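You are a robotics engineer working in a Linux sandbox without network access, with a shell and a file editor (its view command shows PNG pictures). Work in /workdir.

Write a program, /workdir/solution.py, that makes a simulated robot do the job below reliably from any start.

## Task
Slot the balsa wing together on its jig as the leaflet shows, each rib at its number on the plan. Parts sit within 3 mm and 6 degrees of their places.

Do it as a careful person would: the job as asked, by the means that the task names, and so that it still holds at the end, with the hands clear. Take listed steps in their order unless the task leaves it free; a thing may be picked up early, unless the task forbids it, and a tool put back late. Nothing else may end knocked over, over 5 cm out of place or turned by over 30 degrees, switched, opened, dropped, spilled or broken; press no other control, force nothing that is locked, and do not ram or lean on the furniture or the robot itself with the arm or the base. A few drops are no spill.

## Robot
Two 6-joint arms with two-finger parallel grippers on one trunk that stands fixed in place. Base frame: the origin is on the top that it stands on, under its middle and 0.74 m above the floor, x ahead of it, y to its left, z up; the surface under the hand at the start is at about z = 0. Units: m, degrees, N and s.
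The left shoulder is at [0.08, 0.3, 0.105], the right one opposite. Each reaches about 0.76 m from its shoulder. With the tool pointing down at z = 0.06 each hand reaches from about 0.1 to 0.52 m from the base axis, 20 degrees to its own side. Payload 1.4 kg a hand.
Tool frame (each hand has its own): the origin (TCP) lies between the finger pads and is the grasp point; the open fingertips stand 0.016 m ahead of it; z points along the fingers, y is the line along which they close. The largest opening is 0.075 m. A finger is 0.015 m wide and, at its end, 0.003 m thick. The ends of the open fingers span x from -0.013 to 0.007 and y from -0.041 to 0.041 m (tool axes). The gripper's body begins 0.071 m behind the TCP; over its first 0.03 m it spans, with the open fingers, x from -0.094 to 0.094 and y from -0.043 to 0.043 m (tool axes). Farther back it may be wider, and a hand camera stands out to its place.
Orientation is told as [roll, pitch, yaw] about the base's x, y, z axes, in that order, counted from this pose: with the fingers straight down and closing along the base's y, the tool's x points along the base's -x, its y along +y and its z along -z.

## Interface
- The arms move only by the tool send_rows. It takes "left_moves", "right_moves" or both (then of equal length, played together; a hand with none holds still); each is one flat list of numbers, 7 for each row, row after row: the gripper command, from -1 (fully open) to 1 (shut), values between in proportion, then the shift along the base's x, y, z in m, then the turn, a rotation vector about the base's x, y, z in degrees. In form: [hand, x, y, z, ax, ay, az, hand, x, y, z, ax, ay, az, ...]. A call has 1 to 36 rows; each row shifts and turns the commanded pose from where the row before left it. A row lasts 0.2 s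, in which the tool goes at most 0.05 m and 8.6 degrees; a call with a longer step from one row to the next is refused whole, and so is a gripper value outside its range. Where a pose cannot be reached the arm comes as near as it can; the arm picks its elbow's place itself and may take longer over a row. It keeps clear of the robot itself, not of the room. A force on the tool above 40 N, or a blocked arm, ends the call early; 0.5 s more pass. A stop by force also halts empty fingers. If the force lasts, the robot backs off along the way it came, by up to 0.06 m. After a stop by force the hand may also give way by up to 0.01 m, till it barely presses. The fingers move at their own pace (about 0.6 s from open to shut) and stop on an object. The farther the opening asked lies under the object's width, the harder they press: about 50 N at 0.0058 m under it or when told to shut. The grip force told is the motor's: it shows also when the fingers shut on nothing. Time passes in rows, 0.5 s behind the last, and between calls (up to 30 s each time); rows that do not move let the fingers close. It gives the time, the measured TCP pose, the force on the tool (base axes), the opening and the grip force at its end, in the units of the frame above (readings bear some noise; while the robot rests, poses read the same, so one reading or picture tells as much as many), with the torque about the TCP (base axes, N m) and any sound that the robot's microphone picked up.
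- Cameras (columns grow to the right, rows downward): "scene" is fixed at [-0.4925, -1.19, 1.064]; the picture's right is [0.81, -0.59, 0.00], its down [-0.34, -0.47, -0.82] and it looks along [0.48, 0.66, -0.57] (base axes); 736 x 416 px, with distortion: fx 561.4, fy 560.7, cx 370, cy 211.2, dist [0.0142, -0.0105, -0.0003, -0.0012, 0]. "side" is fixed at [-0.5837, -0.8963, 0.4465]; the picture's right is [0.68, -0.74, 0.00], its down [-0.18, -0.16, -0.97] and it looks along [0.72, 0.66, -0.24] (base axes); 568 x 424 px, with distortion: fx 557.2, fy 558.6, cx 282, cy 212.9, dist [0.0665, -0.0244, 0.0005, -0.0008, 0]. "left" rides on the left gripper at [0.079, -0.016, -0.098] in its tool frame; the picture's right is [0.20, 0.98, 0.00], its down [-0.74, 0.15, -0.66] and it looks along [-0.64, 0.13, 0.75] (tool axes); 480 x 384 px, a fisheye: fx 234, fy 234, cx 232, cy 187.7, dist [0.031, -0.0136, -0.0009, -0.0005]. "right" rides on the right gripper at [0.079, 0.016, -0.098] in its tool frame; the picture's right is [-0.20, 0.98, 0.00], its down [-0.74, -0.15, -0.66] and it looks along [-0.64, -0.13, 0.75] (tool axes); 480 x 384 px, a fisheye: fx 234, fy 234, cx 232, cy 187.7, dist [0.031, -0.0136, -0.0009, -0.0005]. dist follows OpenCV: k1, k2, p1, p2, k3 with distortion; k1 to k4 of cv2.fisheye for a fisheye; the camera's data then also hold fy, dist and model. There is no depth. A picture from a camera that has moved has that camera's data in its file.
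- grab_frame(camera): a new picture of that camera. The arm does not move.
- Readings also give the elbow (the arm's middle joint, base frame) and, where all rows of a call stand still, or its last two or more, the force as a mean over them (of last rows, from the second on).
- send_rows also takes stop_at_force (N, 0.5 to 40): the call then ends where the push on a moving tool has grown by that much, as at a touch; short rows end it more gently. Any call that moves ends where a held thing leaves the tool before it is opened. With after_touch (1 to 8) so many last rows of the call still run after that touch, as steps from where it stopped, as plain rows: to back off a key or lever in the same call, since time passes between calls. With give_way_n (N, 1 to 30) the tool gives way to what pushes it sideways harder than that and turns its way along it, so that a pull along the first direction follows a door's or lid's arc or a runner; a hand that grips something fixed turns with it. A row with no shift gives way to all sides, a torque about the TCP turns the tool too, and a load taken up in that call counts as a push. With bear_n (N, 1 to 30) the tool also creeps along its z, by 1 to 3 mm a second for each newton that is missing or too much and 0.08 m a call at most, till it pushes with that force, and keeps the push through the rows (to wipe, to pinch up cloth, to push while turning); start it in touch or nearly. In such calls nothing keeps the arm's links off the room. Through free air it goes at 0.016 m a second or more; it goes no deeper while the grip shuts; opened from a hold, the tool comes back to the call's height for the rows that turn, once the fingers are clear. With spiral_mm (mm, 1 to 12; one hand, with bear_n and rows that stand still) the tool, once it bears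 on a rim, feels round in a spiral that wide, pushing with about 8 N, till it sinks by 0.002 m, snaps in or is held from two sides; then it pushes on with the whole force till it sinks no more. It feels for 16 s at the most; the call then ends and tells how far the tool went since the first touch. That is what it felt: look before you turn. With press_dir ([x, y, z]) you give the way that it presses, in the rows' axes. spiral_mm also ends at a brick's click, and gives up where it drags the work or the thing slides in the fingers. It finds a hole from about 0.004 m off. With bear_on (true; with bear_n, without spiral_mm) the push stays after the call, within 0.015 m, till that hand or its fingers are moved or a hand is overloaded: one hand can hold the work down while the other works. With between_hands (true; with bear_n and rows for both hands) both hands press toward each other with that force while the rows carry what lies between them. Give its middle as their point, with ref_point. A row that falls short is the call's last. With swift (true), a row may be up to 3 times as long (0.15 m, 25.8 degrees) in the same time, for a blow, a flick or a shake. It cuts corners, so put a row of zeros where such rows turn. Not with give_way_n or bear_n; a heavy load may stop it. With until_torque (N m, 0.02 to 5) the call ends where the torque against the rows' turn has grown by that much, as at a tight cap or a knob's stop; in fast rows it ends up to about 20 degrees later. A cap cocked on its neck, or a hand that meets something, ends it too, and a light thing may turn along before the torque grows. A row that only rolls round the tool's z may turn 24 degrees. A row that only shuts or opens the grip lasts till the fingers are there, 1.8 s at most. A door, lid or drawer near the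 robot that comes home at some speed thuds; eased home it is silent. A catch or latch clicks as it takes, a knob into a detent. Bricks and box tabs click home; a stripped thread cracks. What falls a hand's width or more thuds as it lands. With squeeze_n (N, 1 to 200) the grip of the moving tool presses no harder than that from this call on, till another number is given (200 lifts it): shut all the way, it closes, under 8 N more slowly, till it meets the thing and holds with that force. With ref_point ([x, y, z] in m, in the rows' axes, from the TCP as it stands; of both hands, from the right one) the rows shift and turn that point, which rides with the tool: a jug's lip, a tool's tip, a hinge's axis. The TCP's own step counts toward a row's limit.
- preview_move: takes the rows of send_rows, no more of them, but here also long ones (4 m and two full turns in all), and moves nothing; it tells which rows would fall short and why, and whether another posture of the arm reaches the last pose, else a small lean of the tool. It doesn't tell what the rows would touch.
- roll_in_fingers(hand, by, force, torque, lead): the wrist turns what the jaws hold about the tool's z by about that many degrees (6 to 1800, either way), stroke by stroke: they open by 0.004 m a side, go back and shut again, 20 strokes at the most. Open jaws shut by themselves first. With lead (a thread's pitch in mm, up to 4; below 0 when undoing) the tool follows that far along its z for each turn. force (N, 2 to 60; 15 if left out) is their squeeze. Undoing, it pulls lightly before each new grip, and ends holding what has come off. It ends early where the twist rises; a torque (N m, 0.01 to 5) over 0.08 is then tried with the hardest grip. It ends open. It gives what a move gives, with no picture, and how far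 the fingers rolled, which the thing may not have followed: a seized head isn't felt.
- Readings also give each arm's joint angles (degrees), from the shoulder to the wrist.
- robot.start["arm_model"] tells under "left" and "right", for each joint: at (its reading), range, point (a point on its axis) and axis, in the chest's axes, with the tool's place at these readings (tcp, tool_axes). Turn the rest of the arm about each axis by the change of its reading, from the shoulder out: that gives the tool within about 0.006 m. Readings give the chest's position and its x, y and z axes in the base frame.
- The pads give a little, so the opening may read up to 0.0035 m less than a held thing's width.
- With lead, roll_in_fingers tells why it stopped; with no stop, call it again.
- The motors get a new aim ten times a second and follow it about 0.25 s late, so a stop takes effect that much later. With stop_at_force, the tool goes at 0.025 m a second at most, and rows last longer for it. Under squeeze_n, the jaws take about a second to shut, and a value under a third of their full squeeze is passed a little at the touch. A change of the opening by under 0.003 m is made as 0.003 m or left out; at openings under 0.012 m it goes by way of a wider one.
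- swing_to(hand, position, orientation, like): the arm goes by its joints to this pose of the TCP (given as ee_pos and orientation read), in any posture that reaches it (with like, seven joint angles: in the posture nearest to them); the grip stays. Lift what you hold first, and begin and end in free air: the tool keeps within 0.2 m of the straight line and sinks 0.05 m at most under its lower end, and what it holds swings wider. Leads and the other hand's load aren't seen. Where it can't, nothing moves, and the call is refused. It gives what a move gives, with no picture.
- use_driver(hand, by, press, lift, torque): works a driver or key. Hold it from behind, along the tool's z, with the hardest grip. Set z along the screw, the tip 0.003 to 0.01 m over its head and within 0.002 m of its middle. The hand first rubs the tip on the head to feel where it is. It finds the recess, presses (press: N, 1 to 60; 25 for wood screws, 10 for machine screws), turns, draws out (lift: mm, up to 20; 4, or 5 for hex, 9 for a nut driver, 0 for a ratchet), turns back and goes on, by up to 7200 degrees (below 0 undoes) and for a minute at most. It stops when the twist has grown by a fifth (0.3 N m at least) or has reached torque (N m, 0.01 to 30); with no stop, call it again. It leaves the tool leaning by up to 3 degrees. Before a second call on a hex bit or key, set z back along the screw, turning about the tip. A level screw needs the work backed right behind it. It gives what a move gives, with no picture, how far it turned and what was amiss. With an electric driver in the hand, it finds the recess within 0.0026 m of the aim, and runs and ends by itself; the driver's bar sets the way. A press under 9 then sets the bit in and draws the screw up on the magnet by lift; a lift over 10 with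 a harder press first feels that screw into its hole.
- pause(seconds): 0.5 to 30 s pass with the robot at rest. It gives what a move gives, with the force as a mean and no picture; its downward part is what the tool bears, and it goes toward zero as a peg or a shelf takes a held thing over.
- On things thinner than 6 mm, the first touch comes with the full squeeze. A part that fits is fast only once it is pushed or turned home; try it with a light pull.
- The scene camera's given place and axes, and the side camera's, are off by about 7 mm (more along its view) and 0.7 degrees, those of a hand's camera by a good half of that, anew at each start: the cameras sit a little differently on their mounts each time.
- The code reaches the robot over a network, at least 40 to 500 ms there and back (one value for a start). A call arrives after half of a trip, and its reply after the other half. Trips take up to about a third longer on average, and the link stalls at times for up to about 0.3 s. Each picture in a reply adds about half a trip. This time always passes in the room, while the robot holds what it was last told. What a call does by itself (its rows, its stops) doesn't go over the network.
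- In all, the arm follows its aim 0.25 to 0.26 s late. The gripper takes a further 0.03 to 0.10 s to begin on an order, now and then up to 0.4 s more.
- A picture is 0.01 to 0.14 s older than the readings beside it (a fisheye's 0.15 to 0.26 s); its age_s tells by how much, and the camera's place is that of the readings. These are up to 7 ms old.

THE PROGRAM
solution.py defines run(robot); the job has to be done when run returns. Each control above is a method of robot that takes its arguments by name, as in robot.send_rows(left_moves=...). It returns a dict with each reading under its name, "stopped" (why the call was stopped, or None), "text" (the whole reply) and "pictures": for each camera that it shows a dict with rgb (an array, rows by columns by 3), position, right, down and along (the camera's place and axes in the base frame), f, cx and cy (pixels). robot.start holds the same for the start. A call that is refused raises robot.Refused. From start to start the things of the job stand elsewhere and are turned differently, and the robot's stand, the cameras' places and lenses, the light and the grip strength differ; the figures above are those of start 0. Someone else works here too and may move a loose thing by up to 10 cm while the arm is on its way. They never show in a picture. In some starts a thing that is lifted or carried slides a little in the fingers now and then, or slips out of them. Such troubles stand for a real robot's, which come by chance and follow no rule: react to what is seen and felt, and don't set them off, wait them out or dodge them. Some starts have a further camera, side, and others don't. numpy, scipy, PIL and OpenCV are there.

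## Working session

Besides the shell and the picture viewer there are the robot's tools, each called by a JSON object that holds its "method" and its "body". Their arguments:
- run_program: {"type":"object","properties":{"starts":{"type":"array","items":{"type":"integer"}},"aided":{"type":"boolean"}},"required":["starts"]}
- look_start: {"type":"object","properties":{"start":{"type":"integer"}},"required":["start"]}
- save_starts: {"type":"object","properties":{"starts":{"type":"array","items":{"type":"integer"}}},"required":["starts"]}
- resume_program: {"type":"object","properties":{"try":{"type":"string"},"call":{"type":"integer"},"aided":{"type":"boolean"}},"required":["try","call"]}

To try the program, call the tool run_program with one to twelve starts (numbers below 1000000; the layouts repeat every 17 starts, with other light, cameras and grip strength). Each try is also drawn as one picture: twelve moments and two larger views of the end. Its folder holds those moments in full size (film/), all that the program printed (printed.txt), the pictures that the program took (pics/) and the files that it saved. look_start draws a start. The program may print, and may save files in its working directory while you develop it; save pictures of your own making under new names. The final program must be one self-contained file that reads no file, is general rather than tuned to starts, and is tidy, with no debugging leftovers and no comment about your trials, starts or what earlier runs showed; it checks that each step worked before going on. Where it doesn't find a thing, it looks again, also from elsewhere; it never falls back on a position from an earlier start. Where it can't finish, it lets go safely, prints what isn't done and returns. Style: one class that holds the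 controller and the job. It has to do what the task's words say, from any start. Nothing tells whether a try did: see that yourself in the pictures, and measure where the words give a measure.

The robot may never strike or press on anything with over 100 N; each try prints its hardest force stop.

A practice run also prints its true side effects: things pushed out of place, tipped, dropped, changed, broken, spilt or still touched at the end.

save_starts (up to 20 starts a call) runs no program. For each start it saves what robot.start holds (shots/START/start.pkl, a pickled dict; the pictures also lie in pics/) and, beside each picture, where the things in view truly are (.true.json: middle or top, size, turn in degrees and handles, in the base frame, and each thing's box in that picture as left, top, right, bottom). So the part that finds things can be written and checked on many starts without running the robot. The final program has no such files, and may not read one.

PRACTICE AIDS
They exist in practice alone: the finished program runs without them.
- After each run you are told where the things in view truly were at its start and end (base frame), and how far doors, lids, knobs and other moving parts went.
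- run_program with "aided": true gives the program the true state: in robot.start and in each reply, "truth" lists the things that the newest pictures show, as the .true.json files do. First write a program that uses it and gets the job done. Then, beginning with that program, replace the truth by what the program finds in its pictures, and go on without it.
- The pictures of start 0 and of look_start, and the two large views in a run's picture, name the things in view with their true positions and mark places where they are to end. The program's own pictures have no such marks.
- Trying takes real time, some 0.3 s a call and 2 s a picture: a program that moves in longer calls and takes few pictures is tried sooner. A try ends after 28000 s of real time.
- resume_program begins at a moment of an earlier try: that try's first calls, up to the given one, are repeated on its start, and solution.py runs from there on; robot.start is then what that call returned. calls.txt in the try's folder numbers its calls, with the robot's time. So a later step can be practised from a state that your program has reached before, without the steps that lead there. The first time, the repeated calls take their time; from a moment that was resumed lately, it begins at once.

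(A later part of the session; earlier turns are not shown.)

```bash
cd /workdir && ls && wc -l src/*.py && cat src/d_builder.py | head -520
```

```text
dev
final.py
final_017.py
final_023.py
final_031.py
final_033.py
mk
mkfinal
pics
runs
shots
solution.py
src
src_014
src_016
src_017
src_021
src_022
src_031
start0
tools
v
   170 src/a_geometry.py
   246 src/b_shapes.py
   410 src/c_vision.py
  1008 src/d_builder.py
  1834 total
# ------------------------------------------------------------- the builder

FIXTURES = ("jig", "rib rack", "stick rack")
TABLE = ((0.08, 0.72), (-0.6, 0.6))
SLACK = np.array([0.13, 0.09, 0.09, 0.12, 0.1, 0.13]) * DEG
SHAKE = np.array([0.5, 0.8, -0.8, 1.3, 1.3, 1.3]) * DEG
FULL_GAP = 75 * MM
HEADROOM = 55 * MM
SQUEEZE = 20
PADS_GIVE = 0.7 * MM
OPENINGS = np.array([3, 5, 8, 14]) * MM
DETOUR = 2.5
TRIM_STEP = np.repeat([6 * MM, 2 * DEG], 3)
LEAN = np.array([2.5 * MM, 2.5 * MM, 0, 0, 0, 0.6 * DEG])
NEAR_LIMIT = 0.15
LEAFLET_REACH = 0.24
MEETING = shift(0.3, 0, 0.14)
PLAY = (1, 0.3, 0.2), (1, 0.1, 0.2)
SLIDE = (3, 0.1, 1.2), (0.2, 2, 0.1)
SHOVE = (3, 2, 1.5), (2, 1, 1)
GRIPPER_BODY = np.array([(x, y, z) for x, z in ((-95, -50), (-45, -50), (10, -50), (60, -65), (105, -70))
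                         for y in range(-45, 46, 9)]) * MM


def other_hand(hand):
    return HANDS[hand == HANDS[0]]


class WingBuilder:
    """The controller and the job. A step that goes wrong raises RuntimeError and is tried anew."""

    def __init__(self, robot):
        self.robot, self.reading, self.troubles = robot, robot.start, (RuntimeError, robot.Refused)
        self.parts, self.random = make_parts(), np.random.default_rng(0)
        self.shapes = {name: part.shape for name, part in self.parts.items()}
        self.shapes.update(zip(FIXTURES, (jig_shape(), rib_rack_shape(), stick_rack_shape())))
        self.fingers = {side: finger_shape(side) for side in (-1, 1)}
        self.fine_grid, self.coarse_grid = make_grid(*TABLE, 1 * MM), make_grid(*TABLE, 4 * MM)
        unknowns = [*self.shapes, *map(" ".join, product(HANDS, ("foot", "offset", "slack", "camera")))]
        self.blocks = {name: slice(6 * index, 6 * index + 6) for index, name in enumerate(unknowns)}
        self.covariance = np.zeros((6 * len(unknowns),) * 2)
        self.things, self.last_seen, self.arms, self.far_limit, self.side = {}, {}, {}, 0.155, np.zeros(3)
        for hand in HANDS:
            picture, tool = robot.start["pictures"][hand], self.read_tool(hand)
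            chain, mount = make_chain(robot.start, hand), inverse(tool) @ camera_pose(picture)
            self.arms[hand] = Record(chain=chain, lens=make_lens(picture), mount=mount, joints=chain.home,
                                     offset=np.zeros(6), slack=np.zeros(6), trim=np.zeros(6), command=tool,
                                     gap=FULL_GAP, parked=False)
            pivot = adjoint(shift(*chain.points[0]))
            self.believe(f"{hand} foot", None, np.eye(4), pivot @ doubt(3, (0.5, 0.8, 0)) @ pivot.T)
            self.believe(f"{hand} camera", hand, mount, doubt(3.5, 0.35))
            self.renew(f"{hand} offset", np.eye(6) * (2 * DEG) ** 2)
            self.renew(f"{hand} slack", np.diag(SLACK ** 2))
        for one, other in product(HANDS, HANDS):
            self.covariance[self.blocks[f"{one} foot"], self.blocks[f"{other} foot"]] += doubt((30, 30, 0), (0, 0, 6))

    # ---- what is known

    def renew(self, name, covariance):
        block = self.blocks[name]
        self.covariance[block], self.covariance[:, block] = 0, 0
        self.covariance[block, block] = covariance

    def loosen(self, name, covariance):
        self.covariance[self.blocks[name], self.blocks[name]] += covariance

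    def believe(self, name, parent, frame, covariance):
        """Take a thing to be at this pose in a fixture's or a hand's axes (None: the base's)."""
        self.things[name] = Record(parent=parent, frame=frame)
        self.renew(name, covariance)

    def forget(self, name):
        self.last_seen[name] = self.where(name)
        del self.things[name]

    def lose(self, name, reason):
        """End a step because a part isn't as believed; unless a hand holds it, it has to be sought anew."""
        if self.things[name].parent not in HANDS:
            self.forget(name)
        raise RuntimeError(reason)

    def locate(self, name):
        """A pose in the base, and the step in its own axes that a change of each unknown makes."""
        if name is None:
            return np.eye(4), np.zeros((6, len(self.covariance)))
        if name in HANDS:
            arm = self.arms[name]
            tool, jacobian = forward(arm.chain, arm.joints + arm.offset + arm.slack)
            foot, slopes = self.locate(f"{name} foot")
            slopes = adjoint(inverse(tool)) @ slopes
            for kind in ("offset", "slack"):
                slopes[:, self.blocks[f"{name} {kind}"]] = adjoint(pose(axes=tool[:3, :3].T)) @ jacobian
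            return foot @ tool, slopes
        thing = self.things[name]
        parent, slopes = self.locate(thing.parent)
        slopes = adjoint(inverse(thing.frame)) @ slopes
        slopes[:, self.blocks[name]] += np.eye(6)
        return parent @ thing.frame, slopes

    def relate(self, name, other):
        (frame, slopes), (origin, origin_slopes) = self.locate(name), self.locate(other)
        frame = inverse(origin) @ frame
        return frame, slopes - adjoint(inverse(frame)) @ origin_slopes

    def where(self, name, other=None):
        return self.relate(name, other)[0]

    def carried_by(self, parent):
        return [name for name in ORDER if name in self.things and self.things[name].parent == parent]

    def absorb(self, slopes, firmness, pull, floor):
        """One update of the filter by a fit, which is trusted no further than the floor."""
        across = self.covariance @ slopes.T
        gain = across @ np.linalg.inv(np.eye(6) + firmness @ (slopes @ across + floor))
        change = gain @ pull
        self.covariance -= gain @ firmness @ across.T
        self.covariance = (self.covariance + self.covariance.T) / 2
        for name, thing in self.things.items():
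            thing.frame = nudged(thing.frame, change[self.blocks[name]])
        for hand, arm in self.arms.items():
            arm.offset += change[self.blocks[f"{hand} offset"]]
            arm.slack += change[self.blocks[f"{hand} slack"]]

    def heights(self, without=None):
        """The height of what stands on the table, over the fine grid."""
        names = [name for name in self.shapes if name in self.things and name != without]
        return from_above([(self.shapes[name], self.where(name)) for name in names], self.fine_grid)[0]

    def obstacles(self, name):
        """The heights of all but this part, and of the room left for the leaflet that leans back behind the jig."""
        heights = self.heights(without=name)
        x, y, _ = np.moveaxis(apply(self.where(None, "jig"), np.dstack([self.fine_grid.places, heights])), -1, 0)
        return np.maximum(heights, 2 * (x - self.far_limit) * (abs(y) < LEAFLET_REACH), dtype=np.float32)

    def height_at(self, heights, points):
        return lookup(heights, (points[..., :2] - self.fine_grid.origin) / self.fine_grid.cell)

    def buried(self, points, heights):
        """Whether most of these points lie well within other things."""
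        return np.median(self.height_at(cv2.dilate(heights, None, iterations=2), points) - points[:, 2]) > 3 * MM

    # ---- seeing

    def sketch(self, view, trial=()):
        """Draw the fingers, the known things and those on trial (name: pose) as a view would show them."""
        base = inverse(view.camera)
        frames = dict({name: self.where(name) for name in self.shapes if name in self.things}, **dict(trial))
        placed = {name: (self.shapes[name], base @ frame) for name, frame in frames.items()}
        for side, shape in self.fingers.items():
            placed[side] = shape, self.where(view.hand, f"{view.hand} camera") @ shift(y=side * view.gap / 2)
        drawing = draw(view, placed, base[:3, 2])
        view.clear = view.lens.inside & ~grown(covered(drawing, self.fingers) > 0, 4)
        return drawing

    def marks_of(self, view, drawing, names, frame):
        """The marks of drawn things, as those of one body with this pose in the camera."""
        found = [(edge_marks(view, drawing, name, view.lens.inside if name in self.fingers else view.clear),
                  inverse(frame) @ drawing.placed[name][1]) for name in names]
        found = [item for item in found if item[0]]
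        return joined(found) if found else None

    def measure(self, view, name, marks, floor, least=0.38):
        """Fit marks that ride on a thing, and learn from the fit if it is a good one."""
        if not marks:
            return None
        frame, slopes = self.relate(name, f"{view.hand} camera")
        fit = fit_edges(view, marks, frame, slopes @ self.covariance @ slopes.T + floor)
        fit.good = fit.match > least and fit.surprise < 6 and fit.size > 8
        if fit.good:
            self.absorb(slopes, fit.firmness, fit.pull, floor)
            view.camera = self.where(f"{view.hand} camera")
        return fit

    def track(self, view):
        camera = f"{view.hand} camera"
        held = self.carried_by(view.hand)
        fixtures = sorted((name for name in FIXTURES if name in self.things),
                          key=lambda name: norm(self.where(name, view.hand)[:3, 3]))
        drawing = self.sketch(view)
        for name in fixtures[:1]:
            marks = self.marks_of(view, drawing, [name] + self.carried_by(name), drawing.placed[name][1])
            self.measure(view, name, marks, doubt(0.3, 0.1))
            drawing = self.sketch(view)
        if not held:
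            marks = self.marks_of(view, drawing, self.fingers, self.where(view.hand, camera))
            marks = marks and chosen(marks, marks["point"][:, 2] > -45 * MM)
            self.measure(view, view.hand, marks, doubt(0.4, 0.5))
        for name in fixtures + [name for name in ORDER if name in self.things]:
            if norm(drawing.placed[name][1][:3, 3]) < 0.4:
                self.measure(view, name, edge_marks(view, drawing, name, view.clear), doubt(0.1, 0.04))
        return view

    def snap(self, hand):
        view = make_view(self.robot.grab_frame(camera=hand)["pictures"][hand], self.arms[hand].lens)
        view.hand, view.gap, view.camera = hand, self.reading[f"{hand}_finger_gap"], self.where(f"{hand} camera")
        return view

    def look(self, hand):
        return self.track(self.snap(hand))

    def try_place(self, views, members, frame, covariance):
        """Fit a group (name: pose in the group) to views from a guessed pose, without believing in it."""
        for share in (1, 0.2, 0.03):
            fits, left = [], covariance * share
            for view in views:
                drawing = self.sketch(view, {name: frame @ own for name, own in members.items()})
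                seen = inverse(view.camera) @ frame
                marks = self.marks_of(view, drawing, members, seen)
                if marks:
                    fit = fit_edges(view, marks, seen, left)
                    fit.bare = bare_spots(view, drawing, list(members)[-1])
                    frame = view.camera @ fit.frame
                    left = np.linalg.inv(np.linalg.inv(left) + fit.firmness) + doubt(0.6, 0.15)
                    fits.append(fit)
        size = sum(fit.size for fit in fits)
        return Record(frame=frame, fits=fits, size=size, match=sum(fit.size * fit.match for fit in fits) / (size + 1e-9))

    def shows(self, view, name, leeway=0):
        """Whether a view bears out that a part is where it is believed to be, and not elsewhere within the leeway."""
        drawing = self.sketch(view)
        marks, bare = edge_marks(view, drawing, name, view.clear), bare_spots(view, drawing, name)
        if not marks:
            return False
        fit, rival = (fit_edges(view, marks, drawing.placed[name][1], doubt(0.4, 0.1) + more) for more in (0, leeway))
        self.say('   shows', name, round(fit.match * 100), round(rival.match * 100), round(fit.size), bare.sum(), len(bare))
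        return (fit.match > max(0.22 if bare.any() else 0.13, 0.75 * rival.match) and fit.size > 8
                and bare.sum() * self.parts[name].length < 16 * MM * len(bare))

    # ---- moving

    def read_tool(self, hand):
        return shift(*self.reading[f"{hand}_ee_pos"]) @ turn(*self.reading[f"{hand}_orientation"]) @ DOWN

    def bearing(self, hand):
        return self.reading[f"{hand}_contact_force"][2]

    def send(self, hand, commands, rest=2, **options):
        """Play commanded poses, one a row where a row can go that far, and some rows of rest."""
        arm, units = self.arms[hand], np.repeat([1, DEG], 3)
        poses = [arm.command, *commands]
        poses = np.array(poses + poses[-1:] * rest)
        steps = base_step(poses[:-1], poses[1:])
        counts = rows_for(steps, 1.15).astype(int) + 1
        steps = np.repeat(steps / counts[:, None], counts, 0)
        for batch in np.split(steps, range(36, len(steps), 36)):
            rows = np.insert(batch / units, 0, 1 - 2 * arm.gap / FULL_GAP, 1)
            self.reading = self.robot.send_rows(**{f"{hand}_moves": rows.ravel().tolist()}, **options)
            arm.command, arm.parked = reduce(moved, batch, arm.command), False
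            self.note_joints(hand)
            trouble = self.reading["stopped"] or ("out of reach" in self.reading["text"] and "a move fell short")
            if trouble:
                arm.command, arm.trim = self.read_tool(hand), np.zeros(6)
                raise RuntimeError(f"the {hand} arm stopped: {trouble}")

    def note_joints(self, hand):
        """Read an arm's joints; the farther they have turned, the less is left of what was known of their slack."""
        arm, block = self.arms[hand], self.blocks[f"{hand} slack"]
        earlier, arm.joints = arm.joints, backward(arm.chain, self.read_tool(hand))[0]
        kept = 0.94 * np.exp(-abs(arm.joints - earlier).max() / (40 * DEG))
        arm.slack *= kept
        self.covariance[block] *= kept
        self.covariance[:, block] *= kept
        self.loosen(f"{hand} slack", np.diag(SLACK ** 2) * (1 - kept ** 2))
        self.loosen(f"{hand} offset", np.eye(6) * (0.01 * DEG) ** 2)

    def commands_for(self, hand, tools, shake=0):
        """What to command so that the tool truly gets to these poses; a shake frees the joints' friction."""
        arm = self.arms[hand]
        joints = backward(arm.chain, self.where(None, f"{hand} foot") @ tools)[0] - arm.offset - arm.slack
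        joints += (shake * (-1) ** np.arange(len(tools)))[:, None] * SHAKE
        return within_reach(arm.chain, np.array([moved(tool, arm.trim) for tool in forward(arm.chain, joints)[0]]))

    def move(self, hand, *tools, speed=1.0, rest=2):
        """Go through these poses on straight lines, turning the way that the wrist can without dipping the load."""
        arm, commands = self.arms[hand], []
        corners = np.array([arm.command, *self.commands_for(hand, tools)])
< truncated lines 305-308 >
...  frames[:, :3, 3] = start[:3, 3] + (end[:3, 3] - start[:3, 3]) * share
            lows = self.lowest(hand, frames)
            frames[:, 2, 3] += (min(lows[0], lows[-1]) - lows).clip(0)
            frames = within_reach(arm.chain, frames)
            rows = np.cumsum(rows_for(base_step(frames[:-1], frames[1:]), speed))
            commands += list(frames[1:][np.searchsorted(rows, np.linspace(0, rows[-1], int(rows[-1]) + 2)[1:])])
        self.send(hand, commands, rest)

    def settle(self, hand, tool):
        """Go to a pose near by and shake the joints free of their friction."""
        self.move(hand, tool, speed=0.3, rest=0)
        self.send(hand, self.commands_for(hand, [tool] * 10, np.linspace(1.2, 0, 10)))

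    def lowest(self, hand, tools):
        """The height of the lowest point of the fingertips and what they hold, at each of these poses."""
        load = [apply(self.things[name].frame, self.shapes[name].corners) for name in self.carried_by(hand)]
        return (tools[..., 2, :3] @ np.vstack([[0, 0, FINGERTIP], *load]).T).min(-1) + tools[..., 2, 3]

    def raised(self, hand, tool):
        """A pose lifted till the hand and its load clear everything on the table."""
        return shift(z=max(0, HEADROOM - self.lowest(hand, tool))) @ tool

    def in_lane(self, hand, tool):
        """A pose shifted to where the hand and its load can turn between the robot and the leaflet."""
        jig, middle, radius = self.where("jig"), tool[:3, 3], 0.06
        for name in self.carried_by(hand):
            middle = apply(tool @ self.things[name].frame, self.shapes[name].middle)
            radius = self.parts[name].length / 2
        back = min(0, self.far_limit - radius - apply(inverse(jig), middle)[0])
        return shift(max(back, NEAR_LIMIT + radius - middle[0])) @ tool

    def travel(self, hand, tool):
        """Go over everything to above a pose, with the other arm out of the way."""
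        self.park(other_hand(hand))
        start, end = self.raised(hand, self.where(hand)), self.raised(hand, tool)
        far = "jig" in self.things and norm(base_step(start, end) / np.repeat([0.05, 15 * DEG], 3)) > 1
        self.move(hand, start, *[self.in_lane(hand, corner) for corner in (start, end) if far], end)

    def aside(self, hand, x, y, z, yaw=0):
        """A pose with the fingers down; y and yaw count toward the hand's own side."""
        side = np.sign(self.arms[hand].chain.points[0, 1])
        return shift(x, side * y, z) @ turn(yaw=side * yaw) @ DOWN

    def park(self, hand):
        if not self.arms[hand].parked:
            self.move(hand, self.raised(hand, self.where(hand)), self.aside(hand, 0.24, 0.42, 0.13, 30))
            self.arms[hand].parked = True

    def spare(self, hand, tools):
        """For these poses: how many degrees an arm's joints have to spare, and its elbow's bend."""
        arm = self.arms[hand]
        joints, reached = backward(arm.chain, self.where(None, f"{hand} foot") @ tools)
        joints -= arm.offset
        spare = np.minimum(joints - arm.chain.limits[0], arm.chain.limits[1] - joints).min(-1) / DEG
        return np.where(reached, spare, -20), joints[..., 2] / DEG

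    def effort(self, hand, tools):
        """How awkward these poses are for an arm; infinite where it has no room to spare."""
        spare, elbow = self.spare(hand, tools)
        return np.where((spare > 5) & (elbow > 20), (2.4 - spare / 6).clip(0) ** 2 + (2 - elbow / 35).clip(0) ** 2, np.inf)

    # ---- finding things

    def chart(self, views, heights, part=None):
        """A top view without the wood that known parts explain or that can't be this part's."""
        known = [name for name in ORDER if name in self.things]
        for view in views:
            explained = covered(self.sketch(view), known) > 0
            view.explained = grown(explained | other_wood(view, part.shape) if part else explained, 2)
        return mosaic(views, self.coarse_grid, heights + np.zeros(self.coarse_grid.places.shape[:2]))

    def best_views(self, views, name, frame):
        return sorted(views, key=lambda view: -visibility(view.lens, view.clear, view.camera, self.shapes[name], frame))

    def inspect(self, name, afresh=False):
        """Bring an open hand to where its camera sees a part best; afresh, from another side than last time."""
        shape, frame = self.shapes[name], self.where(name)
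        middle = apply(frame, shape.middle)
        tools = [shift(*middle[:2]) @ turn(yaw=yaw) @ shift(x, y, 0.09) @ DOWN
                 for x, y, yaw in product(np.arange(-0.15, 0.1, 0.04), np.arange(-0.16, 0.17, 0.04), range(-150, 151, 30))]
        tools, options = np.array([tool for tool in tools if 0.17 < tool[0, 3] < 0.43]), []
        tools = tools[self.clashes(shift(z=-25 * MM) @ tools, FULL_GAP, self.obstacles(name)) == 0]
        for hand, arm in self.arms.items():
            for tool, effort in zip(tools, self.effort(hand, tools)):
                camera = tool @ arm.mount
                if effort < np.inf and not (afresh and self.side @ unit(camera[:3, 3] - middle) > 0.85):
                    merit = visibility(arm.lens, arm.clear, camera, shape, frame)
                    options.append((merit / (4 + arm.parked + effort), hand, tool))
        _, hand, tool = max(options, key=lambda option: option[0])
        self.arms[hand].gap, self.side = FULL_GAP, unit((tool @ self.arms[hand].mount)[:3, 3] - middle)
        self.travel(hand, tool)
        return hand

    def sweep(self, hand, attempt=0):
        """Look over a hand's half of the table, from other places at each attempt."""
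        views, wander = [], self.random.uniform(-1, 1, (4, 4)) * [0.02, 0.05, 0.01, 20] * bool(attempt)
        self.arms[hand].gap = FULL_GAP
        for place in wander + [(0.27, 0.05, 0.13, 0), (0.36, 0.1, 0.1, -80), (0.35, 0.24, 0.12, -80), (0.34, 0.38, 0.12, 0)]:
            self.travel(hand, self.where(f"{hand} foot") @ self.aside(hand, *place))
            views.append(self.look(hand))
        return views

    def find_fixture(self, name, views):
        """Seek the jig, or a rack with its parts in it, in these views."""
        members = {name: np.eye(4), **RACKS.get(name, {})}
        guesses = likely_places([(self.shapes[member], frame) for member, frame in members.items()],
                                *self.chart(views, 15 * MM), self.coarse_grid, [0, 1] if name in RACKS else [1, 2], 3)
        trials = [self.try_place(self.best_views(views, name, frame)[:1], members, frame, doubt(7, 2))
                  for frame in guesses]
        self.say(name, [(round(t.match, 2), round(t.size), (t.frame[:3, 3] * 1e3).round()) for t in trials])
        trials = [trial for trial in trials if trial.match > (0.2 if name in RACKS else 0.5) and trial.size > 100]
        best = max(trials, key=lambda trial: trial.size * (trial.match - 0.15), default=None)
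        if best and name not in self.things:
            level = shift(z=-best.frame[2, 3]) @ levelled(best.frame)
            self.believe(name, None, level, doubt((2, 2, 0.2), (0.05, 0.05, 0.7)) * (name in RACKS))
            for member, frame in RACKS.get(name, {}).items():
                self.believe(member, name, frame, part_doubt(self.parts[member], *PLAY))
        return best

    def calibrate(self, hand):
        """Find the jig, by which all places are reckoned, and learn an arm's errors from looks at it."""
        arm = self.arms[hand]
        for x, y in ((0.26, 0.06), (0.24, -0.02), (0.26, 0.2), (0.34, 0.1), (0.2, 0.1), (0.3, 0.35)):
            self.travel(hand, self.aside(hand, x, y, 0.12))
            view = self.snap(hand)
            trial = self.find_fixture("jig", [view])
            if trial:
                break
        else:
            raise RuntimeError("the jig isn't to be seen")
        fit, arm.clear = trial.fits[0], view.clear
        for floor in (doubt(6, 2), doubt(2, 0.6), doubt(0.7, 0.2)):
            frame, slopes = self.relate("jig", f"{hand} camera")
            self.absorb(slopes, fit.firmness, fit.firmness @ own_step(frame, fit.frame), floor)
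        for *place, gap in ((0, 0.08, 0.07, 0, 20), (0.04, 0.04, 0.08, -45, 50), (0.04, 0.05, 0.11, -90, 20)):
            arm.gap = gap * MM
            self.travel(hand, self.where("jig") @ self.aside(hand, *place))
            self.look(hand)

    def number_ribs(self, views):
        """Tell the ribs in the rack apart by where their tails end. Gives those that aren't among them."""
        reach, wood, looks = np.arange(66, 110, 0.5), 0, 0
        line = np.stack(np.broadcast_arrays(reach, np.arange(-2, 3)[:, None], 7), -1) * MM
        for view in views:
            rack = inverse(view.camera) @ self.where("rib rack")
            pixels = project(view.lens, np.array([apply(rack @ slot, line) for slot in RIB_SLOTS]))
            clear = lookup(view.clear, pixels).all(1)
            wood, looks = wood + resample(view.traits[..., 0], pixels).max(1) * clear, looks + clear
        tails = reach[0] + (wood / looks.clip(1)).sum(1) / 2 - 1
        misses = abs(tails - rib_tail(np.arange(1, 10))[:, None]).clip(0, 3)
        slots = linear_sum_assignment(misses)[1]
        self.say('tails', slots, tails[slots] - rib_tail(np.arange(1, 10)))
        for name, slot in zip(RIBS, slots):
            self.believe(name, "rib rack", RIB_SLOTS[slot], part_doubt(self.parts[name], *PLAY))
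        return [name for name, miss, slot in zip(RIBS, misses, slots) if miss[slot] > 2.5]

    def find_rack(self, rack, views):
        for attempt in range(1, 5):
            if self.find_fixture(rack, views):
                views = [self.look(self.inspect(name)) for name in list(RACKS[rack])[1::3]]
                unmatched = self.number_ribs(views) if rack == "rib rack" else []
                absent = [name for name in RACKS[rack]
                          if name in unmatched or not any(self.shows(view, name) for view in views)]
                found = len(absent) <= 0.6 * len(RACKS[rack])
                self.say('absent', absent)
                for name in absent if found else [rack, *RACKS[rack]]:
                    del self.things[name]
                if found:
                    return views
            views = [view for hand in HANDS for view in self.sweep(hand, attempt)]
        raise LookupError(f"the {rack} isn't to be seen")

    def try_part(self, views, name, frame, ground=None):
        """Fit a part to views from a guessed pose, and score the fit; a stick is tried either way round.

        Where the ground's heights are given, the guess is a rough one.
        """
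        part, views = self.parts[name], self.best_views(views, name, frame)
        if ground is not None:
            covariance = part_doubt(part, (20, 5, 6), (0.3, 1 / part.length, 1 / part.length))
            frame = fit_wood(views[:4], part.shape, frame, covariance, partial(self.height_at, ground))
            if fresh_wood(views[:2], apply(frame, part.spine)) < 0.25:
                return []
        covariance = part_doubt(part, (3, 1.5, 1.5), (1 + part.width / (8 * MM), 0.3 / part.length, 1))
        trials = [self.try_place(views[:2], {name: np.eye(4)}, frame, covariance)]
        if name in STICKS and trials[0].match > 0.25:
            first, slides = trials.pop().frame, np.arange(-48, 49) * MM
            for frame in (first, first @ about_middle(part.shape, turn(yaw=180))):
                scores = sum(slide_scores(view, edge_marks(view, self.sketch(view, {name: frame}), name, view.clear),
                                          inverse(view.camera) @ frame, slides) for view in views[:2])
                self.say('   cand slide', slides[scores.argmax()] / MM, scores.max().round(1), np.median(scores).round(1))
                frame = frame @ shift(y=slides[scores.argmax()])
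                trials.append(self.try_place(views[:2], {name: np.eye(4)}, frame, doubt(1.5, 0.7)))
        for trial in trials:
            bare = np.concatenate([[1]] + [fit.bare for fit in trial.fits])
            fresh = fresh_wood(views[:2], apply(trial.frame, part.spine))
            trial.score = trial.size * (trial.match - 0.25) * min(1, 0.5 + fresh) - bare.sum() / 5
            trial.good = trial.match > 0.3 + 4 / (trial.size + 1) and bare.mean() * part.length < 16 * MM
            self.say('   cand', name, round(trial.score, 1), (trial.frame[:3, 3] * 1e3).round(), round(np.arctan2(trial.frame[1, 0], trial.frame[0, 0]) / DEG), round(trial.match, 2), round(trial.size), bare.sum(), len(bare), round(fresh, 2))
        return [trial for trial in trials if trial.good]

    def spot(self, name, views):
        """Seek a part in the wood that no other part explains: where it is believed to be, or else all over.

        One that was lost may lean on something or lie on its side.
        """
        part, grid, all_over = self.parts[name], self.coarse_grid, name not in self.things
        if not all_over:
            self.forget(name)
        likely = [self.last_seen[name]] + [self.where("jig") @ part.seat] * all_over if name in self.last_seen else []
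        heights, guesses = self.heights(), list(likely)
        bed = cv2.morphologyEx(heights, cv2.MORPH_CLOSE, np.ones((41, 41), np.uint8))
        ground = cv2.morphologyEx(heights, cv2.MORPH_OPEN, np.ones((15, 15), np.uint8))
        chart = self.chart(views, self.height_at(bed, grid.places) + part.shape.middle[2], part)
        if all_over:
            guesses += [shift(z=np.percentile(self.height_at(bed, apply(frame, part.shape.corners)), 70)) @ frame
                        for frame in likely_places([(part.shape, np.eye(4))], *chart, grid, [0], 5)]
        trials = [trial for frame in likely for trial in self.try_part(views, name, frame)]
        for frame, angle in product(guesses, np.linspace(-90, 90, 9) if all_over and likely and part.sides else [0]):
            trials += self.try_part(views, name, frame @ rolled(part.shape, angle), ground)
        trials = [trial for trial in trials if not self.buried(apply(trial.frame, part.spine), heights)]
        if trials:
            best = max(trials, key=lambda trial: trial.score)
            self.believe(name, None, best.frame, part_doubt(part, (1.5, 1, 1), (1, 0.7, 0.7)))
        return bool(trials)

    def find(self, name, views=()):
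        """Seek a part in the views at hand and then all over the table, and make sure of it by a look of its own."""
        for attempt in range(5):
            if views and self.spot(name, views):
                if self.spot(name, [self.look(self.inspect(name, afresh=attempt > 1)), *views]):
                    return
            views = [view for hand in HANDS for view in self.sweep(hand, attempt)]
        raise LookupError(f"the {name} isn't to be seen")

    def survey(self):
        views = []
        for hand in HANDS:
            self.calibrate(hand)
            views += self.sweep(hand)
        for rack in reversed(RACKS):
```

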